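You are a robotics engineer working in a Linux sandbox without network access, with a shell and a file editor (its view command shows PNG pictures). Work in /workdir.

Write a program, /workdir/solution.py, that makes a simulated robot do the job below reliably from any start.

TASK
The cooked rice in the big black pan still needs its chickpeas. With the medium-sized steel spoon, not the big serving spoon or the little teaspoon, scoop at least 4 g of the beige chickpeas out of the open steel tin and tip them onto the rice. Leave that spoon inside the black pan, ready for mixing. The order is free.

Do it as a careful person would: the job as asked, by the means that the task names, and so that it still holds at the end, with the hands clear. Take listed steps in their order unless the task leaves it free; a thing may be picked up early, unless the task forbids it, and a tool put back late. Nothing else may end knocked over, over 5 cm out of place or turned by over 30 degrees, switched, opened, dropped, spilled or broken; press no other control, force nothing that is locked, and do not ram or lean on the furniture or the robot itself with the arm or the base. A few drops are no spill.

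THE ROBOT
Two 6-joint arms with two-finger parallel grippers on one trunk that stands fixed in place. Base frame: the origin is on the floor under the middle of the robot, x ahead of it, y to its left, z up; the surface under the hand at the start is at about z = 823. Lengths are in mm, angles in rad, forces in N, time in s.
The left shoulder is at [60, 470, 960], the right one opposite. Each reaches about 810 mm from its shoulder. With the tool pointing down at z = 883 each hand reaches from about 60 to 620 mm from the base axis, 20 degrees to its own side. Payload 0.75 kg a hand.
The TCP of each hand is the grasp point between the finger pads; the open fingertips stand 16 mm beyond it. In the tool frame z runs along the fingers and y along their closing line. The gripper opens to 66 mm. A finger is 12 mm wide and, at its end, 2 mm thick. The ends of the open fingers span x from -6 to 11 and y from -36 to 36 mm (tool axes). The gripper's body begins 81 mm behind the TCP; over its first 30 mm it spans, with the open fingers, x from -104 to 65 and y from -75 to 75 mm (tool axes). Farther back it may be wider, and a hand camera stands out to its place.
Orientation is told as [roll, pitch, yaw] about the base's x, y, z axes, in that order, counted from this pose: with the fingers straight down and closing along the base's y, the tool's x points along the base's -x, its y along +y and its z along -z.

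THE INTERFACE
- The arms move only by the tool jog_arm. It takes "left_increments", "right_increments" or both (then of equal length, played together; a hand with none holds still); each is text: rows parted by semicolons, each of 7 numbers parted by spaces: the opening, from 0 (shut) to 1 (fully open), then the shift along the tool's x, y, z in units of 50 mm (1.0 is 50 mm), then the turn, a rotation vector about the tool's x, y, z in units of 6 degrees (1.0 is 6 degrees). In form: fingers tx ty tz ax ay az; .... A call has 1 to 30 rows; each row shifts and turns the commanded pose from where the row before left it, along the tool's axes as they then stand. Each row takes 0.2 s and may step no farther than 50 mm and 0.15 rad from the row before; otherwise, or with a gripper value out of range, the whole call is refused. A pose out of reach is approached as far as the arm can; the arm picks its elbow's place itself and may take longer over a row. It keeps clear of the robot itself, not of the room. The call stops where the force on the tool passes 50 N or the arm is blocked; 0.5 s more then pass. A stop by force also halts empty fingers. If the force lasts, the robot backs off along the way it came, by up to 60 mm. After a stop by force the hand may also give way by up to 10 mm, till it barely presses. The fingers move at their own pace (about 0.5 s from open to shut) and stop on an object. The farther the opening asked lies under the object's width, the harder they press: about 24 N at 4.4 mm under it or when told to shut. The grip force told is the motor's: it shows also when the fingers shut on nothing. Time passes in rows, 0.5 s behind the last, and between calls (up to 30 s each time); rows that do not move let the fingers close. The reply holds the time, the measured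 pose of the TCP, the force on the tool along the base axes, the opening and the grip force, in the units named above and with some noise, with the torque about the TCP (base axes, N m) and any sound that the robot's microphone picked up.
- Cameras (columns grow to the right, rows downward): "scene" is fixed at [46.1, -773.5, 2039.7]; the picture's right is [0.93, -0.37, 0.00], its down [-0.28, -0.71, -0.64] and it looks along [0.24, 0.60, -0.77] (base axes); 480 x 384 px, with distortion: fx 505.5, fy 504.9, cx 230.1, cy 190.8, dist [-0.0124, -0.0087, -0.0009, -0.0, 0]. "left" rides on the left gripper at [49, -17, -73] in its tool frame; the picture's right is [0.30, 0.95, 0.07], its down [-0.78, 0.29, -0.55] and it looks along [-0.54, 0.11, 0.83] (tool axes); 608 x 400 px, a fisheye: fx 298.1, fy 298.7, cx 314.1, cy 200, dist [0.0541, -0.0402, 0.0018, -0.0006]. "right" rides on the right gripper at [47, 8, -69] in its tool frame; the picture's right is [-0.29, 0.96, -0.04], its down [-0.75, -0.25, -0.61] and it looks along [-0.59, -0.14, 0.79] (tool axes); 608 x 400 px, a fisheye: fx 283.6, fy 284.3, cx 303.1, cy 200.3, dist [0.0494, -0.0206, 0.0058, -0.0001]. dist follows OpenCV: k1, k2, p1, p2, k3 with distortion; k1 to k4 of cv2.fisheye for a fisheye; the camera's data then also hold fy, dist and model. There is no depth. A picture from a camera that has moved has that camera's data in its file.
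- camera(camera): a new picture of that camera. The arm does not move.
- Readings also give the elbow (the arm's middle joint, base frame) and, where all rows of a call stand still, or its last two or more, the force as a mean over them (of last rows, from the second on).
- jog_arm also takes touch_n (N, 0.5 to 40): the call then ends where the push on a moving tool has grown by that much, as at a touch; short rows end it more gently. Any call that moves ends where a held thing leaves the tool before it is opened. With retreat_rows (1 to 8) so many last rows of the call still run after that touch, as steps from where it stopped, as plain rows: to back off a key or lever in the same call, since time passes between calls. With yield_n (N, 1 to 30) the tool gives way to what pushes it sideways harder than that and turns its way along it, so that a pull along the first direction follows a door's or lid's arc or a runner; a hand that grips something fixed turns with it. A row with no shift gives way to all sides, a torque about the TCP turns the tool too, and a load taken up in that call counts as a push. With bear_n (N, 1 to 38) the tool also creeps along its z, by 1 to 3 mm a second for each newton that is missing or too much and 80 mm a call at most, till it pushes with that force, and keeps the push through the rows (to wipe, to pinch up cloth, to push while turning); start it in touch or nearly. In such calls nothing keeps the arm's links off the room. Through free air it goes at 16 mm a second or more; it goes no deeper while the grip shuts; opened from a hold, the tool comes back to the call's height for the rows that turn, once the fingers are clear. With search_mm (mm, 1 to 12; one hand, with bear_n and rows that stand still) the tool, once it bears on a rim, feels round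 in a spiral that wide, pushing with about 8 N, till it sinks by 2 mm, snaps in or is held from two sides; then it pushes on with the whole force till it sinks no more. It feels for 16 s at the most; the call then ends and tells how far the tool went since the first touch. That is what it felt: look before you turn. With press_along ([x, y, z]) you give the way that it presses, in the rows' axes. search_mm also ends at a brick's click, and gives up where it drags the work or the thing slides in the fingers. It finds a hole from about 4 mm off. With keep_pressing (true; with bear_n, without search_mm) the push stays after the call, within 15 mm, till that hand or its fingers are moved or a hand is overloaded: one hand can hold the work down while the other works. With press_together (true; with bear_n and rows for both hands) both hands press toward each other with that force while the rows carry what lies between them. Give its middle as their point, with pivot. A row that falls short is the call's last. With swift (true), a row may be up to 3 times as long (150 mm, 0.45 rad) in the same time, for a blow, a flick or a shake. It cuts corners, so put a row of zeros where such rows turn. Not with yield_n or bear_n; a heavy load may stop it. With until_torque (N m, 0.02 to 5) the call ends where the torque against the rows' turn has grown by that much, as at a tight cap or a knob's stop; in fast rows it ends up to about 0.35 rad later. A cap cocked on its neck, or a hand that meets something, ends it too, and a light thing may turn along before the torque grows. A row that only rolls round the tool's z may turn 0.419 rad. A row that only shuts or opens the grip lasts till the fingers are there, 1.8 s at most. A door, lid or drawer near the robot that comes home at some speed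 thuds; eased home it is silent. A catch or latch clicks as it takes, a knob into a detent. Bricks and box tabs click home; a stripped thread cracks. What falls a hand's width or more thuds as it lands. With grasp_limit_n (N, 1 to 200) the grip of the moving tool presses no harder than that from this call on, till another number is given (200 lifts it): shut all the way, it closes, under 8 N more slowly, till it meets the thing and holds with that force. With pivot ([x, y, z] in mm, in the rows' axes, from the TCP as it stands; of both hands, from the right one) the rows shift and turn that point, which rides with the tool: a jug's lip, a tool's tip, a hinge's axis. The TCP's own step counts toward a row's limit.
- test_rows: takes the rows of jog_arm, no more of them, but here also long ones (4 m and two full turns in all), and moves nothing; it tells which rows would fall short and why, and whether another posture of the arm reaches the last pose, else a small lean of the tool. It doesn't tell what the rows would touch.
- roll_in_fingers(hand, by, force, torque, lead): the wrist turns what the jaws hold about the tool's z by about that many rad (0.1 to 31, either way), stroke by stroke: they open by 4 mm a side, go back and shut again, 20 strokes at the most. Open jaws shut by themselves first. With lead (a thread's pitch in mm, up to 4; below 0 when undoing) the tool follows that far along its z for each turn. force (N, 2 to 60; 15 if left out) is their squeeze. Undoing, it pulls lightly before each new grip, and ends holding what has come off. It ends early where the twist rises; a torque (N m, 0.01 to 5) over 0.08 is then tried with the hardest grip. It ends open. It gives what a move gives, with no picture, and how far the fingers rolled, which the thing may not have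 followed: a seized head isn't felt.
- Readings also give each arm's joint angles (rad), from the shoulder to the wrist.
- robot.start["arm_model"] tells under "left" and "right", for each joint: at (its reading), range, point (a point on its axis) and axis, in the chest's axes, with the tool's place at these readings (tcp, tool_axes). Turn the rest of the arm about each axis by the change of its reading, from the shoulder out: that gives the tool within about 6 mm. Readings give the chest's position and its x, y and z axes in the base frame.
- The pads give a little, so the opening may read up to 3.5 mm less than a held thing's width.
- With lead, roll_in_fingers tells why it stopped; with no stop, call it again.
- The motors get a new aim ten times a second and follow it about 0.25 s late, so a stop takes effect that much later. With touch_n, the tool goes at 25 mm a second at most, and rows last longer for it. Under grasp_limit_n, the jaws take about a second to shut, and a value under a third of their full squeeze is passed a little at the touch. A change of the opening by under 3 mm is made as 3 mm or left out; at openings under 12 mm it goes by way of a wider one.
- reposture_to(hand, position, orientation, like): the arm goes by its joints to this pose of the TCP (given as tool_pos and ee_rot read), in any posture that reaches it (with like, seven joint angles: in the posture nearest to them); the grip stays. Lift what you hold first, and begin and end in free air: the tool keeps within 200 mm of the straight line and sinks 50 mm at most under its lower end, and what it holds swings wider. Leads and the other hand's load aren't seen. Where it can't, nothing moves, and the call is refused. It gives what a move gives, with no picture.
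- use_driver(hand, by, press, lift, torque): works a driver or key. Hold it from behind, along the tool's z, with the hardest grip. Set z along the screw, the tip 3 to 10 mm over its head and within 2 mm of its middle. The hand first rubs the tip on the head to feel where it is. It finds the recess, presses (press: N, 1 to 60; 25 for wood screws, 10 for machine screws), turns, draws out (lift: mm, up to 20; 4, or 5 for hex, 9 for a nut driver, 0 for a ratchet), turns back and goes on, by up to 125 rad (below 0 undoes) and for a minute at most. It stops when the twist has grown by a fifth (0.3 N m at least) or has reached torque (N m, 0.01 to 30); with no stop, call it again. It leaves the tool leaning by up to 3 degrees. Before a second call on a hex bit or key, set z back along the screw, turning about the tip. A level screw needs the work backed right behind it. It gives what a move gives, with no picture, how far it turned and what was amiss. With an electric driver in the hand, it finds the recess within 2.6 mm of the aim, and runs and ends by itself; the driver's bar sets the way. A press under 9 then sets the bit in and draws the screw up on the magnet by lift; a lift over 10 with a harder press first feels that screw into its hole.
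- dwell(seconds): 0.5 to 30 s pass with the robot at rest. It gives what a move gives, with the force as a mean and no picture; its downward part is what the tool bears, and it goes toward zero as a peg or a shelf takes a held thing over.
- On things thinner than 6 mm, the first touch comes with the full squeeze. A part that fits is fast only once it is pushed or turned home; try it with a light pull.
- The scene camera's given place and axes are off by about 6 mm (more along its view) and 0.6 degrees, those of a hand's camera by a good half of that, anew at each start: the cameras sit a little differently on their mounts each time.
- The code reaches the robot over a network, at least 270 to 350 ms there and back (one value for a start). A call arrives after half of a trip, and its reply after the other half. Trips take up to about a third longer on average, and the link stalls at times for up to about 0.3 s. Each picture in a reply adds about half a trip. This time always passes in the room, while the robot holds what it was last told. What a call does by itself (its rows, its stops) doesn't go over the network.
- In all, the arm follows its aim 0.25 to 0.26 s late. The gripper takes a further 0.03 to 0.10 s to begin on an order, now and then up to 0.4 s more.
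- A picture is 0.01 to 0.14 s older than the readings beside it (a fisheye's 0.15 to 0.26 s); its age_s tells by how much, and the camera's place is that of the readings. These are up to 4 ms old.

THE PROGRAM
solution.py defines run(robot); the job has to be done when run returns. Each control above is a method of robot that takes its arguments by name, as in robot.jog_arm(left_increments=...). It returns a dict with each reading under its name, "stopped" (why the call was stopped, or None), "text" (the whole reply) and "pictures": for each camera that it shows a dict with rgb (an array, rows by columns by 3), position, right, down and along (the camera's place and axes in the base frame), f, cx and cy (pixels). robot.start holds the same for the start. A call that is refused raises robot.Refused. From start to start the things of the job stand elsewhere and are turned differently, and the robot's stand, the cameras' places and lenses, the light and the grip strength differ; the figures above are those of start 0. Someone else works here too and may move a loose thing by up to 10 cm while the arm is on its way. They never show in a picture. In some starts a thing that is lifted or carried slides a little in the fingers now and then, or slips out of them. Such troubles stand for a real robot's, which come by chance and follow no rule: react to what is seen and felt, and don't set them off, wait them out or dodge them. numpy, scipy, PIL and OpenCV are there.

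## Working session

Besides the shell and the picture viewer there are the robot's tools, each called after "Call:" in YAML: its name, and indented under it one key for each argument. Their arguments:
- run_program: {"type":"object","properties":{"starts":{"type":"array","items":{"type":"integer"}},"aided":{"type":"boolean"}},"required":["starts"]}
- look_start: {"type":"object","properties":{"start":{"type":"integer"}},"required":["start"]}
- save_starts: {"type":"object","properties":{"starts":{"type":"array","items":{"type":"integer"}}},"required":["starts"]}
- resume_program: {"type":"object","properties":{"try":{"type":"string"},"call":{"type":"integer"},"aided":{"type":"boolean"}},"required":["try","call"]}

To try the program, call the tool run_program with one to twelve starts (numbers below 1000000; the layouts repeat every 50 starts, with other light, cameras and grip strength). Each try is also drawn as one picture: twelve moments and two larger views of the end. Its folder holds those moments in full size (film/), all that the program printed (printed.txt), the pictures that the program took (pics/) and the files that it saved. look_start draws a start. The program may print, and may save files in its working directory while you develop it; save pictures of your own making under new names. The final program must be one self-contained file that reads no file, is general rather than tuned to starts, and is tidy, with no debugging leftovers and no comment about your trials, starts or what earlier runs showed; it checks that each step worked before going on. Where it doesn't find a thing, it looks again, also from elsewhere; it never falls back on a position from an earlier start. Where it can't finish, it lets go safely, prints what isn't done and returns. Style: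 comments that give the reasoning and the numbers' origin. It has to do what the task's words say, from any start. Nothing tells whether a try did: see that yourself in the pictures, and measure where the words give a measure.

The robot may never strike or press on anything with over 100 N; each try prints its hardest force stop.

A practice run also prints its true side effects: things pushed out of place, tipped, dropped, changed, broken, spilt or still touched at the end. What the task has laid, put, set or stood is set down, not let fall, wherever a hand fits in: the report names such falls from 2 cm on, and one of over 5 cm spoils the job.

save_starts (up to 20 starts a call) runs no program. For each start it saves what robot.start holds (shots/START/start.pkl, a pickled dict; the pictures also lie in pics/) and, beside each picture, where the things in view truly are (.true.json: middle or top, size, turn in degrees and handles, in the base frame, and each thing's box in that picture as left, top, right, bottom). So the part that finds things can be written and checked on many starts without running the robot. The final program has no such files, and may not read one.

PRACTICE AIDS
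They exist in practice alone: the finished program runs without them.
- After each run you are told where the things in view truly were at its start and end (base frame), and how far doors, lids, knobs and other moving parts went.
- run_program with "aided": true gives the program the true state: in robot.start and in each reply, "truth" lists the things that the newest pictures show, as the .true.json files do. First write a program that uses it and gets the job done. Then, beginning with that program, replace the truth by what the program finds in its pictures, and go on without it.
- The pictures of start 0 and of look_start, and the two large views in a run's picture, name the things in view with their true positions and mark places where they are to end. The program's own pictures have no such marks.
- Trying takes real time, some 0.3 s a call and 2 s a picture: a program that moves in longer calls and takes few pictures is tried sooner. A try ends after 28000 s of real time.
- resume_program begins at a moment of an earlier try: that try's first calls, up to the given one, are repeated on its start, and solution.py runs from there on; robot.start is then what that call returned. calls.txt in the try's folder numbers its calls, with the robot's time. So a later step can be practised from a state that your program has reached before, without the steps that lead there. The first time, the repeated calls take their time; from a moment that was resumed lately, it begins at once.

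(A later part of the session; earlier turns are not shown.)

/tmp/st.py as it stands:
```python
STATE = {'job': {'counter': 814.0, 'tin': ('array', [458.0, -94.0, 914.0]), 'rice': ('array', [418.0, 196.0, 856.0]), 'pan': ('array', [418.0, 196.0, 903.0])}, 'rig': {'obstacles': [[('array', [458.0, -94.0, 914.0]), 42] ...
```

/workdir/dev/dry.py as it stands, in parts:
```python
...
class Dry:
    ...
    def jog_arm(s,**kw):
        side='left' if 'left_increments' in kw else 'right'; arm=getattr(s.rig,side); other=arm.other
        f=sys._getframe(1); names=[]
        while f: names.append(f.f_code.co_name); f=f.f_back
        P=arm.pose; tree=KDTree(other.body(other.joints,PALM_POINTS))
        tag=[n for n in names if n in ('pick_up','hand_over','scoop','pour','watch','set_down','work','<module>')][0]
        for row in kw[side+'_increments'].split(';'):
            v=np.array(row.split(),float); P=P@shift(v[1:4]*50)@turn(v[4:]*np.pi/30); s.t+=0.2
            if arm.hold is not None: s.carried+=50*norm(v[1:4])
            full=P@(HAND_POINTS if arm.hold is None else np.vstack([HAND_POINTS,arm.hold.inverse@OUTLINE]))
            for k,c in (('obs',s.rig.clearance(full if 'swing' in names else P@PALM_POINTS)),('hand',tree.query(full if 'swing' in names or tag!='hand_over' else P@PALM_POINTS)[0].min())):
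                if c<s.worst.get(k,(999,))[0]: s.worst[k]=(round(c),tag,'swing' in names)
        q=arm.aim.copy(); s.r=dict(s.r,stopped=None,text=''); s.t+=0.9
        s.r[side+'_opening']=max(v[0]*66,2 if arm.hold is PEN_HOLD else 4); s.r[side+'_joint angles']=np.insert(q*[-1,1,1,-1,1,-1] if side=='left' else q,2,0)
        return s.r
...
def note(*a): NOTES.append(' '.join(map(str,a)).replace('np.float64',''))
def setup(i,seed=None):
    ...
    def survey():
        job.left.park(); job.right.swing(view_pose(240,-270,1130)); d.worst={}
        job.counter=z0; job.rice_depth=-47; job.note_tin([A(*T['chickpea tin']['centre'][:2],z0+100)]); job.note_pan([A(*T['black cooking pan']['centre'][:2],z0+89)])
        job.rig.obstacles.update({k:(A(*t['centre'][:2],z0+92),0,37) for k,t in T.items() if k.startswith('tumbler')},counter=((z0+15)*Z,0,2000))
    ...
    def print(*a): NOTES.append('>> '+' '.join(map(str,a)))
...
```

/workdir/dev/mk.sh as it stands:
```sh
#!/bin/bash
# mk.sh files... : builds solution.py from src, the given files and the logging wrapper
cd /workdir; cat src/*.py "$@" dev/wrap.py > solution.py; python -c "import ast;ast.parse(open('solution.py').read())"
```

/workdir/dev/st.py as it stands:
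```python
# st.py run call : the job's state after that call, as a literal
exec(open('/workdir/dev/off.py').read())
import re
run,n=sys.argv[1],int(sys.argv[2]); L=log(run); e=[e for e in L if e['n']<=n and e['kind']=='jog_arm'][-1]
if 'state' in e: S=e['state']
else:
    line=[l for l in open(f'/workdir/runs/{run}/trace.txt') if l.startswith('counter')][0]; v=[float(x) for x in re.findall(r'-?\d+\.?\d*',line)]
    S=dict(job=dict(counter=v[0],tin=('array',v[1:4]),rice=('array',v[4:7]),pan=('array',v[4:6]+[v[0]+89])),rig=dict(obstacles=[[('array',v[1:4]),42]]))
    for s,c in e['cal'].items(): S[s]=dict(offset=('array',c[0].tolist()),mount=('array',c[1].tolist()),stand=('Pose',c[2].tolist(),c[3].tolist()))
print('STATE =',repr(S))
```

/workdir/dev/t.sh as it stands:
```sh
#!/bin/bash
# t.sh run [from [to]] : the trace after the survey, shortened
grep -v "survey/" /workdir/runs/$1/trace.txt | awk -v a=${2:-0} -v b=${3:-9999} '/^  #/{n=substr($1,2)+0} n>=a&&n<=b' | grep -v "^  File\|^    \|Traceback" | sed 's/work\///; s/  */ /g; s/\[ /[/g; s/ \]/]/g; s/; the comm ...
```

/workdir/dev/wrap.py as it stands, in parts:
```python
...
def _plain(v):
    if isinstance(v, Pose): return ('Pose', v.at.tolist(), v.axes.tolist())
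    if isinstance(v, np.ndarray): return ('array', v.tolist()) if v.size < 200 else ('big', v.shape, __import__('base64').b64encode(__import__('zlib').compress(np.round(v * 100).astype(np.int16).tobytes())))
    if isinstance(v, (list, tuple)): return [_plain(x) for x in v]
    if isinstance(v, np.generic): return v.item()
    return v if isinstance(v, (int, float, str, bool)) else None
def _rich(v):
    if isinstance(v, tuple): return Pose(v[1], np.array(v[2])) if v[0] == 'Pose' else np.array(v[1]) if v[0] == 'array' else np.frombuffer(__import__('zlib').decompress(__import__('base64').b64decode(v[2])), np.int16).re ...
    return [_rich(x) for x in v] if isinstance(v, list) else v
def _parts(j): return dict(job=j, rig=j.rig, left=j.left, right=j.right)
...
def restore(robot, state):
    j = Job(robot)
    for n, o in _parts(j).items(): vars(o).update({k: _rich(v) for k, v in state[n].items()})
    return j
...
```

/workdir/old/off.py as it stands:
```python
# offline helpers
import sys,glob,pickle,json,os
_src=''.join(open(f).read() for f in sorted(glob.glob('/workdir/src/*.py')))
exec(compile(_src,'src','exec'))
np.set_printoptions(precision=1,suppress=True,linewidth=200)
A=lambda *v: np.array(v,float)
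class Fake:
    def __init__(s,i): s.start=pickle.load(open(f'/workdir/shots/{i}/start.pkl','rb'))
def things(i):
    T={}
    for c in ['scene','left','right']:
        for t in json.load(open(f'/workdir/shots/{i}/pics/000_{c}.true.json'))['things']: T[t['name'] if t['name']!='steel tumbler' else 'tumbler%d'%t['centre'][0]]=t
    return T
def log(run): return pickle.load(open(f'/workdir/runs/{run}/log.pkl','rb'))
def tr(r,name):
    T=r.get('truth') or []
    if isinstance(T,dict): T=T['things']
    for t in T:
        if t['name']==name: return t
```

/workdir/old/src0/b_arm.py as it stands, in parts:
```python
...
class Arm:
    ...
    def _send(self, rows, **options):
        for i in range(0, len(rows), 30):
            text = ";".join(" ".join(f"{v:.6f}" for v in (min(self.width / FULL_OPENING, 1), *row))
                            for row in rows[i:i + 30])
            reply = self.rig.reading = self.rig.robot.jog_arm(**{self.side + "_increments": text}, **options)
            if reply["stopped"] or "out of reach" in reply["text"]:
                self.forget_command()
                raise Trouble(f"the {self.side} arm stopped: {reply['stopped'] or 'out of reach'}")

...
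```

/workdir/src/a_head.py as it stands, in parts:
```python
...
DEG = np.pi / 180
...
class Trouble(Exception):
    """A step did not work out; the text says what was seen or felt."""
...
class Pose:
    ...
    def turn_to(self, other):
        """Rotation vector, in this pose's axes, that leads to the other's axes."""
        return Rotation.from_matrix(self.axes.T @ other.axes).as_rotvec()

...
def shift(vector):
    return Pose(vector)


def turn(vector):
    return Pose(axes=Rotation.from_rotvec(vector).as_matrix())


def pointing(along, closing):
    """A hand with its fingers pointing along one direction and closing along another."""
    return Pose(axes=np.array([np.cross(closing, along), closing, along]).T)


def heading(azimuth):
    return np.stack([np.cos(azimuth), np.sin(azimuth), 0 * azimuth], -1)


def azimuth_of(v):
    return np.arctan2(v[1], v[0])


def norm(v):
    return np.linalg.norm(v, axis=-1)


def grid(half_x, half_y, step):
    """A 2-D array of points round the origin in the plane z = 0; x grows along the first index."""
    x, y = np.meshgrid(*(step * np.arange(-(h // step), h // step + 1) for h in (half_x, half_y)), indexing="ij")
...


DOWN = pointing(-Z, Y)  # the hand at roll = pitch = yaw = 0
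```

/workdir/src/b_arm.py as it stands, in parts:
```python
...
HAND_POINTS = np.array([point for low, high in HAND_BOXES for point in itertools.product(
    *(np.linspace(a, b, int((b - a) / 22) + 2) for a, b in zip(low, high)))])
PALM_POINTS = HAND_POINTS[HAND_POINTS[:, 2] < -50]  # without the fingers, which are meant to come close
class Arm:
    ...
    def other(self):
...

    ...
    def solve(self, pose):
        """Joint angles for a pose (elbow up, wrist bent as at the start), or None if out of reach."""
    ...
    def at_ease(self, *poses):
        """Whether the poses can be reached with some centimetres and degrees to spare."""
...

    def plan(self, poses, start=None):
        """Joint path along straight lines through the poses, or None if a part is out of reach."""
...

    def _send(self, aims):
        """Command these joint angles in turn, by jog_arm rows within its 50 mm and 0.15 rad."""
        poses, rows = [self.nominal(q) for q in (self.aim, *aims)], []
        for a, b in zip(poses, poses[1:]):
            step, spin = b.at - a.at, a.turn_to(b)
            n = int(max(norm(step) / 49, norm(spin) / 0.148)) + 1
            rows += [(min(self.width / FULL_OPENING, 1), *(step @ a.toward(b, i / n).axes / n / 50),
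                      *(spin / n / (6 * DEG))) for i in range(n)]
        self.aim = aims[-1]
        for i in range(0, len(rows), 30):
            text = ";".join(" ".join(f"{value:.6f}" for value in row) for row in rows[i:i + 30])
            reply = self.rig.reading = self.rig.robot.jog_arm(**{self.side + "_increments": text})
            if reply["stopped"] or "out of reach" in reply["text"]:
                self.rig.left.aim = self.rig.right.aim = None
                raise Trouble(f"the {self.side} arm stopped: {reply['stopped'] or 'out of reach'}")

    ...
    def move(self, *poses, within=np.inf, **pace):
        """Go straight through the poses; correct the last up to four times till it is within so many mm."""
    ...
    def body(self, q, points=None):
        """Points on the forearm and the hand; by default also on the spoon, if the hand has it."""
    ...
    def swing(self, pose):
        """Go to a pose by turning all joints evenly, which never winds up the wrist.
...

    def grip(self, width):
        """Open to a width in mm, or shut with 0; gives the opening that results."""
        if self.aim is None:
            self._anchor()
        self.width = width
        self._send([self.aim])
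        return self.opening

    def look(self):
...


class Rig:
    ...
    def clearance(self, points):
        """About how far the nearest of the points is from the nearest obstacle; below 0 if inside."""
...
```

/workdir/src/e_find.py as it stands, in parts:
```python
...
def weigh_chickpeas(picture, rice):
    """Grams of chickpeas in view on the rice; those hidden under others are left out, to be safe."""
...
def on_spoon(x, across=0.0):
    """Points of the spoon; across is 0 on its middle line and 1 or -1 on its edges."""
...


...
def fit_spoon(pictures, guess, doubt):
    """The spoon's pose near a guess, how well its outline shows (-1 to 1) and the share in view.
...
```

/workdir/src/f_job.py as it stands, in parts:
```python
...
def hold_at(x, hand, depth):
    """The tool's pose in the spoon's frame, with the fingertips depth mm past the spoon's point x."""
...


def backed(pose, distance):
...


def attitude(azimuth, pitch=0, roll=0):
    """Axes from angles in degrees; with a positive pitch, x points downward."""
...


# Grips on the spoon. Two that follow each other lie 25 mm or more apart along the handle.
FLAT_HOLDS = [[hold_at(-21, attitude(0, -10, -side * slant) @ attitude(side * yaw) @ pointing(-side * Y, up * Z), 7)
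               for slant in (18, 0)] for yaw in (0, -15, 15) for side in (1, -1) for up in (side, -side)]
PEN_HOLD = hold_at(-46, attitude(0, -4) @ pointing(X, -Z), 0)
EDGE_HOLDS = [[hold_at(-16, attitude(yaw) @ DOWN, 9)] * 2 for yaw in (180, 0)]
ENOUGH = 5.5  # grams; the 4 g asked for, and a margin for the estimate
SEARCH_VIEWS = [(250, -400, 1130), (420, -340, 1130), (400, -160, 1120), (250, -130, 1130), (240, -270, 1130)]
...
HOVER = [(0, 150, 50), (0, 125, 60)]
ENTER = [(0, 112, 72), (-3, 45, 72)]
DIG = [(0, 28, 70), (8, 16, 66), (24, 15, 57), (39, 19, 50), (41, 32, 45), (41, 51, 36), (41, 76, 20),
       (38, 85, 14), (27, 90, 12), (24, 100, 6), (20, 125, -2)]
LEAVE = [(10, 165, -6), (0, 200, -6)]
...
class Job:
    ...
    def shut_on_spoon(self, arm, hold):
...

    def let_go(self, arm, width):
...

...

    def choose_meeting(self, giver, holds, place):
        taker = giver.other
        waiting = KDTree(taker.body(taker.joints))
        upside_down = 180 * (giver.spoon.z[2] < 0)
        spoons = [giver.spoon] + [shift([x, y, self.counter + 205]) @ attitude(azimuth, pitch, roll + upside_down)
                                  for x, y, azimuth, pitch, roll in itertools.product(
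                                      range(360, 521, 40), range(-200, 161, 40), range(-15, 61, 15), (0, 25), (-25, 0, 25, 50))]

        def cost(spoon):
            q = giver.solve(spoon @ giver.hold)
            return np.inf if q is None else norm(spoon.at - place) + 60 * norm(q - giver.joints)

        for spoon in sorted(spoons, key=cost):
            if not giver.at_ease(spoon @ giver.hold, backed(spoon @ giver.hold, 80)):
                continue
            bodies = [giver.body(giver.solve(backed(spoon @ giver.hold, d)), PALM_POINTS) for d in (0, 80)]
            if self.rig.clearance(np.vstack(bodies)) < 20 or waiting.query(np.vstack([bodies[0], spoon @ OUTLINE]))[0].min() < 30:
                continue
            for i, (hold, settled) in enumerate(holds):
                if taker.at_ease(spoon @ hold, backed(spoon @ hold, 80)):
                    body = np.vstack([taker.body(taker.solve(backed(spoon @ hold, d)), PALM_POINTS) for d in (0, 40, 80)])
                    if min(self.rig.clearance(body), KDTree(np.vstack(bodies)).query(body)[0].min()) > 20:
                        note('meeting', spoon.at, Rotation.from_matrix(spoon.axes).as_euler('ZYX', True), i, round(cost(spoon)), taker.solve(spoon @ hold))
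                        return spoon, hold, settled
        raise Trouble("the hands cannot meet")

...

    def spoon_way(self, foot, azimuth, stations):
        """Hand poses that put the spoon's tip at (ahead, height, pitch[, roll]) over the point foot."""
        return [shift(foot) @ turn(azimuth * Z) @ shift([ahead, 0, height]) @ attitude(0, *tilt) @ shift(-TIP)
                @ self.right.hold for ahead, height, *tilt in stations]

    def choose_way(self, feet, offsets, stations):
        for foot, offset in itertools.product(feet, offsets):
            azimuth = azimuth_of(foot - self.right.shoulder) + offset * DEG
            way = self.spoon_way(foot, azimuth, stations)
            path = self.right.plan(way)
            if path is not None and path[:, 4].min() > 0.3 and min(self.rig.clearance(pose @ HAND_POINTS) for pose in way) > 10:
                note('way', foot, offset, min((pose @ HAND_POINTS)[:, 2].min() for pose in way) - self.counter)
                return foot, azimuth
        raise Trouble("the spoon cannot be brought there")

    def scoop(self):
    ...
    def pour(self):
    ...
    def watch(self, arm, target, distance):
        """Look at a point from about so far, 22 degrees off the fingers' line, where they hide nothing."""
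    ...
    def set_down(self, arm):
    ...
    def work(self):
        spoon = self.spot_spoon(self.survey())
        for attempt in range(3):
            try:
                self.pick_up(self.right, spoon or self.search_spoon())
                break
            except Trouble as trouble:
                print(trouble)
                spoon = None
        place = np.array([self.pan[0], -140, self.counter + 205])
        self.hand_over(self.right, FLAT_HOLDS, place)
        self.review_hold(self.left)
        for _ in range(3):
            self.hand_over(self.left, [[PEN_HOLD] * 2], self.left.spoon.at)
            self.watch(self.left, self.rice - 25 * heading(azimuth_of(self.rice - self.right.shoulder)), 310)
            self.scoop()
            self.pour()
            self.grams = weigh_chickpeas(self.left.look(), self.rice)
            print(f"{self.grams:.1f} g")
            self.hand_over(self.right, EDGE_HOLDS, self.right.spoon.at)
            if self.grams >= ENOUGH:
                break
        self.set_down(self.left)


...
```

```bash
cd /workdir && cat > /tmp/g1.py <<'E'
exec(open('/workdir/dev/off.py').read())
def flat(yaw,slant,up=1): return hold_at(-21, attitude(0,-10,-slant)@attitude(yaw)@pointing(-Y,up*Z),7)
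gap=lambda a,b: KDTree(a@PALM_POINTS).query(b@PALM_POINTS)[0].min()
for slant in (15,20,25):
  for yaw in (10,0,-10,-20):
    F=flat(yaw,slant)
    print(slant,yaw,'pen %.0f'%gap(flat(yaw,0),PEN_HOLD),'pen backed %.0f'%min(gap(flat(yaw,0),backed(PEN_HOLD,d)) for d in (20,40,80)),[[int(gap(F,hold_at(10,attitude(0,p,0)@attitude(y)@DOWN,10.5))) for p in (-40,-20,0,20,40)] for y in (180,0)])
E
python /tmp/g1.py; cat > /tmp/g2.py <<'E'
exec(open('/workdir/dev/dry.py').read().split("if __name__")[0])
job,d=setup(0); job.survey(); job.right.hold=PEN_HOLD
foot=job.tin-100*Z
for off in (-25,-15,-35,20):
    way=job.spoon_way(foot,azimuth_of(foot-job.right.shoulder)+off*DEG,HOVER+ENTER+DIG+LEAVE)
    path=job.right.plan(way)
    print(off,None if path is None else (path.min(0),path.max(0)),[round(job.rig.clearance(p@HAND_POINTS)) for p in way],[round(job.rig.clearance(p@PALM_POINTS)) for p in way])
E
python /tmp/g2.py
```

```text
15 10 pen 9 pen backed 12 [[15, 22, 34, 51, 49], [16, 26, 38, 52, 49]]
15 0 pen 15 pen backed 32 [[18, 23, 30, 40, 38], [19, 24, 30, 43, 37]]
15 -10 pen 31 pen backed 50 [[22, 25, 24, 29, 25], [22, 24, 25, 29, 24]]
15 -20 pen 54 pen backed 73 [[26, 22, 18, 18, 12], [25, 23, 18, 16, 9]]
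20 10 pen 9 pen backed 12 [[19, 31, 43, 57, 54], [22, 34, 46, 58, 54]]
20 0 pen 15 pen backed 32 [[22, 32, 39, 48, 41], [25, 33, 39, 48, 41]]
20 -10 pen 31 pen backed 50 [[29, 33, 34, 34, 28], [28, 34, 34, 34, 28]]
20 -20 pen 54 pen backed 73 [[34, 30, 27, 22, 13], [34, 31, 27, 20, 13]]
25 10 pen 9 pen backed 12 [[25, 40, 52, 64, 59], [29, 43, 54, 65, 59]]
25 0 pen 15 pen backed 32 [[29, 41, 48, 53, 46], [33, 42, 48, 53, 46]]
25 -10 pen 31 pen backed 50 [[36, 42, 43, 39, 31], [36, 43, 43, 38, 32]]
25 -20 pen 54 pen backed 73 [[41, 39, 35, 27, 15], [42, 39, 36, 25, 16]]
-25 None [143, 136, 141, 74, 54, 37, 33, 26, 29, 40, 52, 36, 33, 19, 10, 33, 68] [167, 170, 179, 125, 105, 85, 76, 72, 75, 84, 52, 36, 33, 19, 10, 33, 68]
-15 (array([ 0.9,  0.2,  0.6, -2.6,  0.4, -1.3]), array([ 1.1,  0.6,  2.3, -0.1,  1.6,  1.4])) [143, 136, 141, 74, 54, 37, 33, 26, 29, 40, 52, 36, 33, 19, 10, 33, 68] [167, 170, 187, 125, 105, 85, 76, 72, 75, 84, 52, 36, 33, 19, 10, 33, 68]
-35 None [143, 136, 141, 74, 54, 37, 33, 26, 29, 40, 52, 36, 33, 19, 10, 33, 68] [167, 170, 178, 125, 105, 85, 76, 72, 75, 84, 52, 36, 33, 19, 10, 33, 68]
20 None [143, 136, 141, 74, 54, 37, 33, 26, 29, 40, 52, 36, 33, 19, 10, 33, 68] [167, 170, 192, 125, 105, 85, 76, 72, 75, 84, 52, 36, 33, 19, 10, 33, 68]
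```

```bash
cd /workdir && python - <<'E'
import re
p='src/f_job.py'; s=open(p).read()
a=s.index('FLAT_HOLDS = '); b=s.index('ENOUGH =')
s=s[:a]+'''FLAT_HOLD, SLANT_HOLD = (hold_at(-21, attitude(0, -10, -slant) @ attitude(-10) @ pointing(-Y, Z), 7) for slant in (0, 20))
PEN_HOLD = hold_at(-46, attitude(0, -4) @ pointing(X, -Z), 0)
EDGE_HOLD = hold_at(-16, attitude(180) @ DOWN, 9)
'''+s[b:]
a=s.index('    def choose_meeting'); b=s.index('    def spoon_way')
s=s[:a]+'''    def choose_meeting(self, place, attitudes, grips):
        """A pose of the spoon near a place, at which the arms can take and leave it in all these grips."""
        def fits(spoon):
            return all(arm.at_ease(pose) and self.rig.clearance(arm.body(arm.solve(pose), PALM_POINTS)) > 20
                       for arm, hold in grips for pose in (spoon @ hold, backed(spoon @ hold, 80)))

        options = [(norm(spot) + 25 * rank, shift(place + spot) @ attitude(*angles))
                   for spot in grid(160, 240, 40).reshape(-1, 3) for rank, angles in enumerate(attitudes)]
        for cost, spoon in sorted(options, key=lambda option: option[0]):
            if fits(spoon):
                note('meeting', spoon.at - place, Rotation.from_matrix(spoon.axes).as_euler('ZYX', True), round(cost))
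                return spoon
        raise Trouble("the hands cannot meet")

    def hand_over(self, giver, hold, settled=None):
        taker = giver.other
        taker.width = 44
        taker.swing(backed(giver.spoon @ hold, 80))
        if hold is EDGE_HOLD:
            self.review_hold(giver)
        else:
            taker.look()
        taker.move(giver.spoon @ hold, within=1.8, speed=80)
        self.shut_on_spoon(taker, settled or hold)
        self.let_go(giver, 44)

    def review_hold(self, arm):
        seen, contrast, share = fit_spoon([arm.other.look()], arm.spoon, (4, 2, 1, 0, 0, 3))
        note('review', (arm.spoon.inverse @ seen).at, arm.spoon.turn_to(seen) / DEG, round(contrast, 2), round(share, 2))

    def change_grip(self):
        left, right = self.left, self.right
        grips = [(right, right.hold), (left, SLANT_HOLD), (right, SLANT_HOLD @ FLAT_HOLD.inverse @ PEN_HOLD)]
        spoon = self.choose_meeting([440, -140, self.counter + 205], [(0, 10, 45), (-15, 10, 45), (15, 10, 45), (0, 10, 25), (-15, 10, 25)], grips)
        right.swing(spoon @ right.hold)
        self.hand_over(right, SLANT_HOLD, FLAT_HOLD)
        self.review_hold(left)
        self.hand_over(left, PEN_HOLD)

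    def pass_left(self):
        left, right = self.left, self.right
        spoon = self.choose_meeting([*right.spoon.at[:2], self.counter + 190], [(40, 20), (55, 20), (25, 20), (70, 20), (10, 20)], [(right, right.hold), (left, EDGE_HOLD)])
        right.swing(spoon @ right.hold)
        self.hand_over(right, EDGE_HOLD)

'''+s[b:]
s=s.replace("for pose in way) > 10:","for pose in way) > 5:")
a=s.index("        place = np.array([self.pan[0]"); b=s.index("        self.set_down(self.left)")
s=s[:a]+'''        self.change_grip()
        for _ in range(3):
            self.watch(self.left, self.rice - 25 * heading(azimuth_of(self.rice - self.right.shoulder)), 310)
            self.scoop()
            self.pour()
            self.grams = weigh_chickpeas(self.left.look(), self.rice)
            print(f"{self.grams:.1f} g")
            self.pass_left()
            if self.grams >= ENOUGH:
                break
            self.hand_over(self.left, PEN_HOLD)
'''+s[b:]
open(p,'w').write(s)
E
sed -i "s/('pick_up','hand_over',/('pick_up','hand_over','change_grip','pass_left',/" dev/dry.py
export OMP_NUM_THREADS=1; python dev/dry.py "[0,1,21]" v;  (TWICE=1 python dev/dry.py "range(20)" > /tmp/a.txt & TWICE=1 python dev/dry.py "range(20,40)" > /tmp/b.txt; wait; cat /tmp/a.txt /tmp/b.txt)
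```

```text
0 ok 133 1316 {'obs': (10, 'scoop', False), 'hand': (31, 'hand_over', False)} 1
    hold (0, (34.0), (180, 0, 0))
    meeting [ 0. 40.  0.] [15. 10. 45.] 90
    way [490.  -2. 823.] -15 24.868882691750514
    way [433.5 257.8 865. ] -20 113.29346664218178
    >> 9.0 g
    meeting [0. 0. 0.] [40. 20.  0.] 0
    rest 10 40.000128527912565
1 ok 136 1528 {'obs': (10, 'scoop', False), 'hand': (31, 'hand_over', False)} 1
    hold (0, (34.0), (180, 0, 0))
    meeting [ 0. 40.  0.] [15. 10. 45.] 90
    way [ 404. -180.  821.] -25 24.868882691750514
    way [431.2 107.2 863. ] -20 113.29346664218178
    >> 9.0 g
    meeting [-40.  40.   0.] [40. 20.  0.] 57
    rest 10 40.000000000000014
21 ok 129 1445 {'obs': (10, 'scoop', False), 'hand': (31, 'hand_over', False)} 1
    hold (0, (18.532156641354746), (180, 0, 0))
    meeting [-80.   0.   0.] [ 0. 10. 45.] 80
    way [ 393. -191.  829.] -25 24.868882691750514
    way [474.9  79.  871. ] -20 113.29346664218178
    >> 9.0 g
    meeting [-80.  40.   0.] [40. 20.  0.] 89
    rest 10 40.00000000000001
0 ok 199 2288 {'obs': (10, 'scoop', False), 'hand': (31, 'hand_over', False)} 2
1 ok 201 2569 {'obs': (10, 'scoop', False), 'hand': (31, 'hand_over', False)} 2
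2 ok 193 2380 {'obs': (10, 'scoop', False), 'hand': (31, 'hand_over', False)} 2
3 ok 185 2442 {'obs': (10, 'scoop', False), 'hand': (31, 'hand_over', False)} 2
4 ok 196 2224 {'obs': (10, 'scoop', False), 'hand': (31, 'hand_over', False)} 2
5 ok 195 2357 {'obs': (10, 'scoop', False), 'hand': (31, 'hand_over', False)} 2
6 ok 206 2650 {'obs': (10, 'scoop', False), 'hand': (16, 'hand_over', False)} 2
7 ok 191 2391 {'obs': (10, 'scoop', False), 'hand': (31, 'hand_over', False)} 2
8 ok 200 2582 {'obs': (10, 'scoop', False), 'hand': (31, 'hand_over', False)} 2
9 ok 195 2540 {'obs': (10, 'scoop', False), 'hand': (31, 'pour', False)} 2
10 ok 192 2238 {'obs': (10, 'scoop', False), 'hand': (31, 'hand_over', False)} 2
11 ok 188 2227 {'obs': (10, 'scoop', False), 'hand': (31, 'hand_over', False)} 2
12 ok 201 2439 {'obs': (10, 'scoop', False), 'hand': (31, 'hand_over', False)} 2
13 ok 195 2556 {'obs': (10, 'scoop', False), 'hand': (30, 'pour', False)} 1
14 ok 204 2650 {'obs': (10, 'scoop', False), 'hand': (26, 'pour', False)} 2
15 ok 202 2292 {'obs': (10, 'scoop', False), 'hand': (31, 'hand_over', False)} 2
16 ok 200 2431 {'obs': (10, 'scoop', False), 'hand': (31, 'hand_over', False)} 2
17 ok 197 2178 {'obs': (10, 'scoop', False), 'hand': (31, 'hand_over', False)} 1
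18 ok 195 2433 {'obs': (10, 'scoop', False), 'hand': (31, 'hand_over', False)} 2
19 ok 198 2548 {'obs': (10, 'scoop', False), 'hand': (31, 'hand_over', False)} 2
20 ok 192 2398 {'obs': (10, 'scoop', False), 'hand': (31, 'hand_over', False)} 2
21 ok 194 2509 {'obs': (10, 'scoop', False), 'hand': (31, 'hand_over', False)} 2
22 ok 192 2380 {'obs': (10, 'scoop', False), 'hand': (29, 'pour', False)} 2
23 ok 199 2491 {'obs': (10, 'scoop', False), 'hand': (31, 'hand_over', False)} 2
24 ok 192 2337 {'obs': (10, 'scoop', False), 'hand': (31, 'pour', False)} 2
25 ok 193 2241 {'obs': (10, 'scoop', False), 'hand': (31, 'hand_over', False)} 2
26 ok 187 2380 {'obs': (10, 'scoop', False), 'hand': (31, 'hand_over', False)} 1
27 ok 192 2341 {'obs': (10, 'scoop', False), 'hand': (17, 'pour', False)} 2
28 ok 204 2645 {'obs': (10, 'scoop', False), 'hand': (25, 'pour', False)} 2
29 ok 195 2675 {'obs': (10, 'scoop', False), 'hand': (25, 'pour', False)} 2
30 ok 192 2599 {'obs': (10, 'scoop', False), 'hand': (31, 'hand_over', False)} 2
31 ok 196 2291 {'obs': (10, 'scoop', False), 'hand': (31, 'hand_over', False)} 2
32 ok 191 2361 {'obs': (10, 'scoop', False), 'hand': (31, 'hand_over', False)} 2
33 ok 195 2214 {'obs': (10, 'scoop', False), 'hand': (31, 'hand_over', False)} 2
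34 ok 186 2331 {'obs': (10, 'scoop', False), 'hand': (20, 'pour', False)} 1
35 ok 200 2792 {'obs': (10, 'scoop', False), 'hand': (18, 'pour', False)} 2
36 ok 202 2318 {'obs': (10, 'scoop', False), 'hand': (29, 'pour', False)} 2
37 ok 200 2404 {'obs': (10, 'scoop', False), 'hand': (31, 'hand_over', False)} 1
38 ok 190 2218 {'obs': (10, 'scoop', False), 'hand': (31, 'hand_over', False)} 2
39 ok 207 2834 {'obs': (10, 'scoop', False), 'hand': (31, 'hand_over', False)} 2
```

```bash
cd /workdir && sed -i "s/if isinstance(v, (list, tuple)): return \[_plain(x) for x in v\]/if isinstance(v, (list, tuple)): return [_plain(x) for x in v]\n    if isinstance(v, dict): return {k: _plain(x) for k, x in v.items()}/; s/    return \[_rich(x) for x in v\] if isinstance(v, list) else v/    return [_rich(x) for x in v] if isinstance(v, list) else {k: _rich(x) for k, x in v.items()} if isinstance(v, dict) else v/" dev/wrap.py && dev/mk.sh
```

```text
(no output)
```

Call:
run_program:
  starts: [0,1,7,10,21,25]
  aided: true

```text
start 0: the program ran to its end; ended at 369 s after 156 calls; force stops 0; side effects: none; picture: runs/021_start0/film.png
truly, at the start (base frame, mm): spoon middle [408.0, -154.0, 832.0], turned 168.0 degrees; chickpea tin middle [490.0, -2.0, 873.0], turned -65.0 degrees; black cooking pan middle [470.0, 329.0, 880.0], turned -54.0 degrees; tea pan middle [438.0, -619.0, 872.0], turned -65.0 degrees; steel tumbler middle [573.0, 77.0, 869.0], turned -73.0 degrees
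truly, at the end (base frame, mm): spoon middle [465.0, 335.0, 870.0], turned 40.0 degrees; chickpea tin middle [496.0, 1.0, 873.0], turned -66.0 degrees; black cooking pan middle [470.0, 329.0, 880.0], turned -54.0 degrees; steel tumbler middle [573.0, 77.0, 869.0], turned -73.0 degrees; top left drawer unit drawer middle [503.0, 433.0, 694.0], slid to 0.0 (shut 0.0, open 475.0); chickpea tin lid middle [637.0, 627.0, 831.0], turned -42.0 degrees; rice cooker heat dial middle [780.0, 345.0, 875.0], turned to 210.0 degrees (shut 210.0, open 0.0)
truly, parts that move: large burner knob turns from 0 (shut) to 180 (open) degrees: 0 at the start, 0 to 0 on the way, 0 at the end; left pot cupboard door turns from 0 (shut) to 108 (open) degrees: 0 at the start, 0 to 0 on the way, 0 at the end; top left drawer unit drawer slides from 0 (shut) to 475 (open) mm: 0 at the start, 0 to 0 on the way, 0 at the end; rice cooker heat dial turns from 210 (shut) to 0 (open) degrees: 210 at the start, 210 to 210 on the way, 210 at the end; second left drawer unit drawer slides from 0 (shut) to 475 (open) mm: 0 at the start, 0 to 0 on the way, 0 at the end; blender speed dial turns from 0 (shut) to 120 (open) degrees: 0 at the start, 0 to 0 on the way, 0 at the end
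the right arm stopped: stopped in row 7 (right hand): the held thing left the tool; the commanded pose is now the measured one
4.8 g
8.7 g

start 1: the program ran to its end; ended at 257 s after 108 calls; force stops 0; side effects: none; picture: runs/021_start1/film.png
truly, at the start (base frame, mm): spoon middle [291.0, -346.0, 829.0], turned 103.0 degrees; chickpea tin middle [404.0, -180.0, 871.0], turned 93.0 degrees; black cooking pan middle [442.0, 124.0, 877.0], turned -37.0 degrees; steel tumbler middle [523.0, -165.0, 867.0], turned -97.0 degrees; steel tumbler middle [516.0, -286.0, 867.0], turned -58.0 degrees
truly, at the end (base frame, mm): spoon middle [435.0, 133.0, 866.0], turned 40.0 degrees; chickpea tin middle [411.0, -186.0, 871.0], turned 85.0 degrees; black cooking pan middle [442.0, 124.0, 877.0], turned -37.0 degrees; chickpea tin lid middle [492.0, 388.0, 828.0], turned -140.0 degrees; top left drawer unit drawer middle [467.0, 215.0, 692.0], slid to 0.0 (shut 0.0, open 475.0); steel tumbler middle [523.0, -165.0, 867.0], turned -97.0 degrees; rice cooker heat dial middle [739.0, 113.0, 873.0], turned to 210.0 degrees (shut 210.0, open 0.0); blender speed dial middle [747.0, 393.0, 905.0], turned to 0.0 degrees (shut 0.0, open 120.0)
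truly, parts that move: rice cooker heat dial turns from 210 (shut) to 0 (open) degrees: 210 at the start, 210 to 210 on the way, 210 at the end; blender speed dial turns from 0 (shut) to 120 (open) degrees: 0 at the start, 0 to 0 on the way, 0 at the end; top left drawer unit drawer slides from 0 (shut) to 475 (open) mm: 0 at the start, 0 to 0 on the way, 0 at the end
13.4 g

start 7: the program ran to its end; ended at 256 s after 107 calls; force stops 0; side effects: none; picture: runs/021_start7/film.png
truly, at the start (base frame, mm): spoon middle [288.0, -262.0, 827.0], turned -74.0 degrees; chickpea tin middle [365.0, -106.0, 869.0], turned 11.0 degrees; black cooking pan middle [442.0, 190.0, 875.0], turned -78.0 degrees; steel tumbler middle [467.0, -134.0, 865.0], turned -98.0 degrees; steel tumbler middle [600.0, -220.0, 865.0], turned -47.0 degrees
truly, at the end (base frame, mm): spoon middle [435.0, 198.0, 868.0], turned 41.0 degrees; chickpea tin middle [365.0, -106.0, 869.0], turned 11.0 degrees; black cooking pan middle [442.0, 190.0, 875.0], turned -78.0 degrees; steel tumbler middle [467.0, -134.0, 865.0], turned -98.0 degrees; chickpea tin lid middle [564.0, 447.0, 826.0], turned -41.0 degrees; rice cooker heat dial middle [745.0, 169.0, 871.0], turned to 210.0 degrees (shut 210.0, open 0.0)
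truly, parts that move: rice cooker heat dial turns from 210 (shut) to 0 (open) degrees: 210 at the start, 210 to 210 on the way, 210 at the end; top left drawer unit drawer slides from 0 (shut) to 475 (open) mm: 0 at the start, 0 to 0 on the way, 0 at the end; large burner knob turns from 0 (shut) to 180 (open) degrees: 0 at the start, 0 to 0 on the way, 0 at the end; blender speed dial turns from 0 (shut) to 120 (open) degrees: 0 at the start, 0 to 0 on the way, 0 at the end
10.8 g

start 10: the program ran to its end; ended at 333 s after 141 calls; force stops 0; side effects: none; picture: runs/021_start10/film.png
truly, at the start (base frame, mm): spoon middle [331.0, -268.0, 823.0], turned 17.0 degrees; chickpea tin middle [460.0, -95.0, 864.0], turned -39.0 degrees; black cooking pan middle [421.0, 196.0, 870.0], turned -94.0 degrees; steel tumbler middle [564.0, -176.0, 860.0], turned -70.0 degrees; steel tumbler middle [572.0, -72.0, 860.0], turned -94.0 degrees
truly, at the end (base frame, mm): spoon middle [417.0, 208.0, 863.0], turned 39.0 degrees; chickpea tin middle [469.0, -95.0, 864.0], turned -38.0 degrees; black cooking pan middle [421.0, 196.0, 870.0], turned -94.0 degrees; top left drawer unit drawer middle [513.0, 288.0, 685.0], slid to 0.0 (shut 0.0, open 475.0); steel tumbler middle [572.0, -72.0, 860.0], turned -94.0 degrees; chickpea tin lid middle [608.0, 488.0, 822.0], turned -91.0 degrees; steel tumbler middle [564.0, -176.0, 860.0], turned -70.0 degrees
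truly, parts that move: rice cooker heat dial turns from 210 (shut) to 0 (open) degrees: 210 at the start, 210 to 210 on the way, 210 at the end; top left drawer unit drawer slides from 0 (shut) to 475 (open) mm: 0 at the start, 0 to 0 on the way, 0 at the end; large burner knob turns from 0 (shut) to 180 (open) degrees: 0 at the start, 0 to 0 on the way, 0 at the end
the spoon is no longer where it was
the right arm stopped: stopped in row 11 (right hand): the held thing left the tool; the commanded pose is now the measured one
7.8 g

start 21: the program ran to its end; ended at 208 s after 89 calls; force stops 0; side effects: none; picture: runs/021_start21/film.png
truly, at the start (base frame, mm): spoon middle [303.0, -296.0, 837.0], turned -11.0 degrees; chickpea tin middle [393.0, -191.0, 879.0], turned -97.0 degrees; black cooking pan middle [487.0, 95.0, 885.0], turned 88.0 degrees; steel tumbler middle [604.0, -178.0, 875.0], turned -66.0 degrees; steel tumbler middle [620.0, -301.0, 875.0], turned -130.0 degrees
truly, at the end (base frame, mm): spoon middle [267.0, -287.0, 832.0], turned -4.0 degrees; chickpea tin middle [393.0, -191.0, 879.0], turned -97.0 degrees; black cooking pan middle [487.0, 95.0, 885.0], turned 88.0 degrees; steel tumbler middle [604.0, -178.0, 875.0], turned -66.0 degrees; steel tumbler middle [620.0, -301.0, 875.0], turned -130.0 degrees; teaspoon middle [595.0, -438.0, 834.0], turned -99.0 degrees; lump of jaggery middle [735.0, -280.0, 845.0], turned -115.0 degrees
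truly, parts that move: rice cooker heat dial turns from 210 (shut) to 0 (open) degrees: 210 at the start, 210 to 210 on the way, 210 at the end; top left drawer unit drawer slides from 0 (shut) to 475 (open) mm: 0 at the start, 0 to 0 on the way, 0 at the end
the right arm stopped: stopped in row 10 (right hand): the held thing left the tool; the commanded pose is now the measured one
the spoon is not in view
the spoon is not in view
CRASH Trouble('the left fingers shut on nothing')

start 25: the program ran to its end; ended at 190 s after 77 calls; force stops 0; side effects: dessert spoon is still touched; picture: runs/021_start25/film.png
truly, at the start (base frame, mm): spoon middle [392.0, -296.0, 835.0], turned -3.0 degrees; chickpea tin middle [431.0, -86.0, 876.0], turned -176.0 degrees; black cooking pan middle [460.0, 177.0, 883.0], turned 175.0 degrees; steel tumbler middle [543.0, -60.0, 872.0], turned -144.0 degrees; steel tumbler middle [627.0, -191.0, 872.0], turned -76.0 degrees
truly, at the end (base frame, mm): spoon middle [359.0, -154.0, 1039.0], turned 5.0 degrees; chickpea tin middle [431.0, -86.0, 876.0], turned -176.0 degrees; black cooking pan middle [460.0, 177.0, 883.0], turned 175.0 degrees; steel tumbler middle [543.0, -60.0, 872.0], turned -144.0 degrees; steel tumbler middle [627.0, -191.0, 872.0], turned -76.0 degrees; teaspoon middle [618.0, -340.0, 831.0], turned -86.0 degrees; steel rice spoon middle [557.0, -419.0, 838.0], turned -75.0 degrees; lump of jaggery middle [732.0, -154.0, 842.0], turned -32.0 degrees; jaggery bowl middle [756.0, -166.0, 844.0], turned -47.0 degrees
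truly, parts that move: rice cooker heat dial turns from 210 (shut) to 0 (open) degrees: 210 at the start, 210 to 210 on the way, 210 at the end; top left drawer unit drawer slides from 0 (shut) to 475 (open) mm: 0 at the start, 0 to 0 on the way, 0 at the end; large burner knob turns from 0 (shut) to 180 (open) degrees: 0 at the start, 0 to 0 on the way, 0 at the end
the spoon is no longer where it was
CRASH Trouble('the left fingers shut on nothing')
```

```bash
cd /workdir && dev/t.sh 021_start21 | grep -v "search_spoon" | head -30; echo; dev/t.sh 021_start25 | grep -v search_spoon; echo;  dev/t.sh 021_start0 0 58
```

```text
counter 829 tin [394. -191.5 929.] rice [486. 96. 871.] 42.0 [array([602., -176., 921.]), array([618., -298., 921.])]
spot [304.8 -296.6 829.] -11.663664726060704 0.8288934401934966 1.0 [0.52, 0.52]
hold (0, np.float64(17.583805644016067), (180, 0, 0))
 #46 t114 R pick_up/swing p[309.8 -297.4 977.8] err[-1.8 0.6 -1.] op66.0/66.0 F[2 1 7]
 #47 t116 R pick_up/move p[310.5 -297.9 898.5] err[-1.1 0. -0.2] op66.0/39.9 F[1 2 7] | c[-7.6 -0.5 61.5] h[-34.1 -0.3 62.6] y-11 t5
 #48 cam right pick_up/look
close [1.9 -1.4 0.] [0. 0. 0.6] 0.93 0.84
 #49 t119 R pick_up/move p[312.5 -301.6 847.8] err[-0.8 -1.9 -1.] op66.0/28.1 F[0 1 6] | c[-10.3 -3.8 10.7] h[-36.8 -4. 11.8] y-11 t5
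 #50 t120 R pick_up/move p[312.1 -299.9 846.8] err[-1.1 -0.2 -1.9] op66.0/28.1 F[-1 0 5] | c[-9.6 -1.9 9.9] h[-36.1 -1.5 11.1] y-11 t5
 #51 t121 R pick_up/move p[313.9 -300.2 850.1] err[0.7 -0.5 1.3] op66.0/28.1 F[10 7 -4] | c[-11.6 -2. 13.] h[-38.1 -2. 13.8] y-11 t5
 #52 t123 R pick_up/move p[313.6 -299.6 849.] err[0.3 0.1 0.3] op66.0/28.1 F[-11 -6 0] | c[-11. -1.5 12.] h[-37.5 -1.5 13.1] y-11 t5
 #53 cam right pick_up/look
close [-1. -0.2 0.] [0. 0. 0.5] 0.99 0.84
 #54 t124 R pick_up/shut_on_spoon/grip p[313.4 -299.7 848.4] op66.0/5.0 F[-10 -7 0] | c[-10.9 -1.7 11.4] h[-37.3 -1.7 12.6] y-11 t8
 #55 t128 R pick_up/move p[313. -301.8 970.6] err[0.7 -2.2 -8.2] op66.0/0.0 F[5 3 4] STOP stopped in row 10 (right hand): the held thing left the tool
>> the right arm stopped: stopped in row 10 (right hand): the held thing left the tool
spot [593. -411.8 829.] 93.72590454526998 0.5513167381286621 1.0 [0.55, 0.55]
>> the spoon is not in view
spot [589.3 -459.6 829.] -103.36864095173699 0.5619222223758698 1.0 [0.54, 0.54]
>> the spoon is not in view
meeting [-80. 0. 0.] [0. 10. 45.] 80
 #78 t184 R change_grip/swing p[280.7 -199.2 1082.5] err[-0.7 -0.7 0.1] op66.0/66.0 F[2 2 7]
 #79 t189 R change_grip/swing p[368. -154.1 1046.6] err[-1.3 -0.2 0.1] op66.0/66.0 F[-1 1 5]
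 #81 t194 L change_grip/hand_over/swing p[371.9 252.9 1127.] err[0.6 -1.7 -0.4] op43.9/66.0 F[-14 6 -9]
 #82 t198 L change_grip/hand_over/swing p[364.3 -68.4 1079.8] err[0.8 -0.3 0.5] op43.9/66.0 F[-13 14 -2]
 #83 cam left change_grip/hand_over/look
 #84 t201 L change_grip/hand_over/move p[339.9 -136. 1049.9] err[0.7 1.2 3.5] op43.9/65.3 F[-18 26 -3]
 #85 t202 L change_grip/hand_over/move p[337.7 -138.5 1048.] err[-1.5 -1.3 1.7] op43.9/65.7 F[-12 18 -1]
 #86 t204 L change_grip/hand_over/move p[336.9 -137.7 1041.9] err[-2.2 -0.5 -4.4] op44.2/65.7 F[3 -5 7]
 #87 t205 L change_grip/hand_over/move p[337.2 -137.2 1042.1] err[-1.9 0. -4.2] op43.6/66.0 F[11 -16 -2]

counter 827 tin [434.5 -89.5 927.] rice [464. 172. 869.] 42.0 [array([546., -64., 919.]), array([626., -196., 919.])]
spot [395.1 -301.1 827.] -3.084069157645043 0.8934394270181656 1.0 [0.54, 0.54]
hold (0, np.float64(34.0), (180, 0, 0))
 #46 t120 R pick_up/swing p[402.8 -302.3 976.6] err[0.7 -0.8 -0.2] op66.1/66.1 F[2 2 6]
 #47 t123 R pick_up/move p[403.1 -302.7 896.9] err[0.9 -1.2 0.2] op66.1/40.0 F[4 2 7] | c[-13.2 -69.8 62.2] h[-40.2 -69.2 62.2] y-2 t14
 #48 cam right pick_up/look
close [15.6 -0.2 0.] [0. 0. -6.5] 0.19 0.74
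 #49 t126 R pick_up/move p[402.3 -301.3 977.] err[0.2 0.2 0.3] op66.1/40.0 F[0 -1 -10]
>> the spoon is no longer where it was
spot [398. -236.2 827.] -0.9691554589764381 0.8528094589710236 1.0 [0.52, 0.52]
hold (0, np.float64(29.659278870984608), (180, 0, 0))
 #60 t156 R pick_up/swing p[407. -237. 975.7] err[2.1 -0.7 -1.] op66.1/66.1 F[-15 -7 -5]
 #61 t158 R pick_up/move p[405.4 -237.7 896.5] err[0.4 -1.4 -0.2] op66.1/40.0 F[3 1 6] | c[-11.2 -5.6 61.5] h[-38.2 -6.4 61.6] y-2 t14
 #62 cam right pick_up/look
close [-2.4 -0.1 0.] [0. 0. -0.4] 0.91 0.74
 #63 t162 R pick_up/move p[402.4 -236.6 845.9] err[-0.2 -0.2 -0.8] op66.1/28.0 F[3 1 7] | c[-8.4 -4.4 11.] h[-35.4 -4.7 11.2] y-2 t14
 #64 cam right pick_up/look
close [2.4 0.2 0.] [0. 0. -0.1] 0.84 0.75
 #65 t164 R pick_up/move p[407.3 -235.7 847.1] err[2.3 0.6 0.3] op66.1/28.0 F[-12 -10 0] | c[-13.5 -3.3 12.] h[-40.5 -3.5 11.8] y-2 t14
 #66 t165 R pick_up/move p[403.5 -236.7 845.6] err[-1.5 -0.4 -1.2] op66.1/28.0 F[15 10 -4] | c[-9.5 -4.5 10.6] h[-36.6 -4.9 10.7] y-2 t14
 #67 t166 R pick_up/move p[403.7 -235.7 846.1] err[-1.3 0.6 -0.7] op66.1/28.0 F[-2 -1 -8] | c[-9.8 -3.4 11.1] h[-36.8 -3.6 11.2] y-2 t14
 #68 t168 R pick_up/move p[405.8 -236.1 846.8] err[0.8 0.2 0.1] op66.1/28.0 F[0 0 -8] | c[-11.9 -3.8 11.8] h[-39. -4.2 11.6] y-2 t14
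 #69 cam right pick_up/look
close [1. -0.6 0.] [0. 0. 1.] 0.7 0.75
 #70 t170 R pick_up/shut_on_spoon/grip p[405.8 -236.1 846.8] op66.1/4.5 F[3 1 -1] | c[-12.9 -3.8 10.8] h[-39. -4.2 11.6] y-4 t13
 #71 t173 R pick_up/move p[408. -240.5 974.5] err[2. -3.7 -2.3] op66.1/1.7 F[-2 1 -9] | c[-10. 0.5 0.5] h[-34. -3.2 -9.5] y-9 t91
meeting [-80. 0. 0.] [0. 10. 45.] 80
 #72 t177 R change_grip/swing p[371. -154.6 1043.6] err[1.7 -0.6 -0.9] op66.1/1.7 F[15 8 3] | c[-10.4 2.7 3.6] h[-34.5 -0.8 -7.] y12 t49
 #73 t181 L change_grip/hand_over/swing p[375. 247.7 1128.2] err[0.6 -1.1 -1.8] op44.0/1.7 F[-8 6 -5]
 #74 t185 L change_grip/hand_over/swing p[366.8 -68.3 1076.] err[0.7 0.2 -0.] op44.0/1.7 F[-16 18 -6] | c[21.4 3.2 90.2] h[0.1 18.1 95.7] y12 t49
 #75 cam left change_grip/hand_over/look
 #76 t188 L change_grip/hand_over/move p[343.3 -137.2 1045.2] err[1. 1. 0.6] op44.0/1.7 F[-17 24 -4] | c[21.1 3.1 11.1] h[0.2 17.4 18.] y13 t47
 #77 t190 L hand_over/shut_on_spoon/grip p[342.7 -139. 1044.8] op0.0/1.4 F[-6 11 1] | c[20.4 0.8 10.3] h[-2.2 11.8 14.7] y5 t49
<run_path>.Trouble: the left fingers shut on nothing

CPU 24.211917028

counter 822 tin [490. -7. 922.] rice [472. 324. 866.] 44.0 [array([570., 72., 914.]), array([640., -68., 914.])]
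spot [406.4 -158.1 822.] 167.17184326297146 0.8157151415944099 1.0 [0.48, 0.49]
hold (0, np.float64(34.0), (180, 0, 0))
 #46 t113 R pick_up/swing p[399.2 -157.5 971.7] err[-0.3 -0.9 -0.1] op66.0/66.0 F[-14 -13 -4]
 #47 t116 R pick_up/move p[400.9 -157.6 891.7] err[1.3 -1.1 -0.1] op66.0/40.0 F[3 2 6] | c[-6.3 4.9 59.7] h[-33. 5.1 59.5] y168 t0
 #48 cam right pick_up/look
close [-3. -0.2 0.] [0. 0. -0.] 0.87 0.81
 #49 t118 R pick_up/move p[403.8 -157.9 842.3] err[1.3 -0.9 0.6] op66.0/28.0 F[4 4 6] | c[-3.2 4.8 10.3] h[-29.9 4.8 10.4] y168 t0
 #50 t120 R pick_up/move p[403.3 -158.4 840.4] err[0.8 -1.3 -1.4] op66.0/28.0 F[4 4 6] | c[-3.6 5.3 8.4] h[-30.2 5.3 8.4] y168 t0
 #51 t121 R pick_up/move p[403.7 -159.3 839.1] err[1.2 -2.3 -2.7] op66.0/28.0 F[14 13 -4] | c[-3. 6.1 7.1] h[-29.7 6. 7.1] y168 t0
 #52 t122 R pick_up/move p[401.2 -157.1 842.4] err[-1.4 -0. 0.6] op66.0/28.0 F[-1 -3 -9] | c[-6. 4.5 10.4] h[-32.7 4.4 10.4] y168 t0
 #53 t123 R pick_up/move p[402.1 -156.8 843.1] err[-0.5 0.3 1.4] op66.0/28.0 F[-8 -6 3] | c[-5.2 4. 11.1] h[-31.9 4.1 11.] y168 t0
 #54 cam right pick_up/look
close [-0.1 -0.7 0.] [0. 0. 0.1] 0.9 0.81
 #55 t125 R pick_up/shut_on_spoon/grip p[403.1 -156.8 843.3] op66.0/5.5 F[-14 -13 1] | c[-5.2 4. 11.3] h[-31.8 4.1 11.2] y168 t2
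 #56 t128 R pick_up/move p[402.7 -157.5 924.9] err[-0. -1.1 -46.8] op66.0/0.0 F[-5 -4 -2] | c[-21.8 2.7 92.8] h[-48.5 2.7 92.7] y167 t4 STOP stopped in row 7 (right hand): the held thing left the tool
>> the right arm stopped: stopped in row 7 (right hand): the held thing left the tool
 #58 t134 R search_spoon/swing p[250.6 -400.6 1130.3] err[0.6 -0.6 0.3] op66.0/66.0 F[10 5 8]
```

```bash
cd /workdir && python - <<'E'
p='src/b_arm.py'; s=open(p).read()
s=s.replace('''    def _send(self, aims):''','''    def _send(self, aims, **options):''').replace('''jog_arm(**{self.side + "_increments": text})''','''jog_arm(**{self.side + "_increments": text}, **options)''')
s=s.replace('''    def grip(self, width):''','''    def grip(self, width, force=200):''').replace('''        self._send([self.aim])
''','''        self._send([self.aim], grasp_limit_n=force)
''')
open(p,'w').write(s)
E
python dev/st.py 021_start0 53 > /tmp/st.py
cat > dev/x4.py <<'E'

def run(robot):
    j = restore(robot, STATE); R = j.right
    def truth():
        t = robot.truth['spoon']; return shift([*t['centre'][:2], j.counter]) @ turn(t['yaw'] * DEG * Z)
    seen = fit_spoon([R.look()], truth(), (4, 4, 0, 0, 0, 1.5))[0]; d = seen.at - truth().at
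    def st(): 
        t = robot.truth['spoon']; c = R.pose.inverse @ (d + t['centre'])
        return f"op{R.opening} f{j.rig.reading['right_finger_force']:.0f} t{t['tilt']} ({c[0]:.0f},{c[2]:.0f})"
    for x, force in TRIALS:
        hold = hold_at(x, attitude(180) @ DOWN, on_spoon(x)[2] - 3.5); spoon = shift(d) @ truth(); out = [x, force]
        try:
            R.width = 28; R.move(spoon @ hold, within=2, speed=70)
            R.grip(0, force); out.append(st())
            R.move(backed(spoon @ hold, 90), speed=90); out.append(st())
            R.move(backed(spoon @ attitude(20, 0, 30) @ hold, 90), speed=90); out.append(st())
            j.rig.reading = robot.dwell(seconds=8); out.append(st())
            R.move(backed(spoon @ hold, 3), speed=90); out.append(st())
        except Trouble as e: out.append('LOST ' + str(e)[22:42])
        note('>>', *out, sep=' | ')
        R.grip(28); R.move(backed(spoon @ hold, 20))
        if robot.truth['spoon']['tilt'] > 60: note('>> over'); break
TRIALS = [(10, 200), (10, 8), (-15, 200), (-15, 8), (10, 4), (22, 200)] * 3
E
dev/mk.sh /tmp/st.py dev/x4.py
```

```text
(no output)
```

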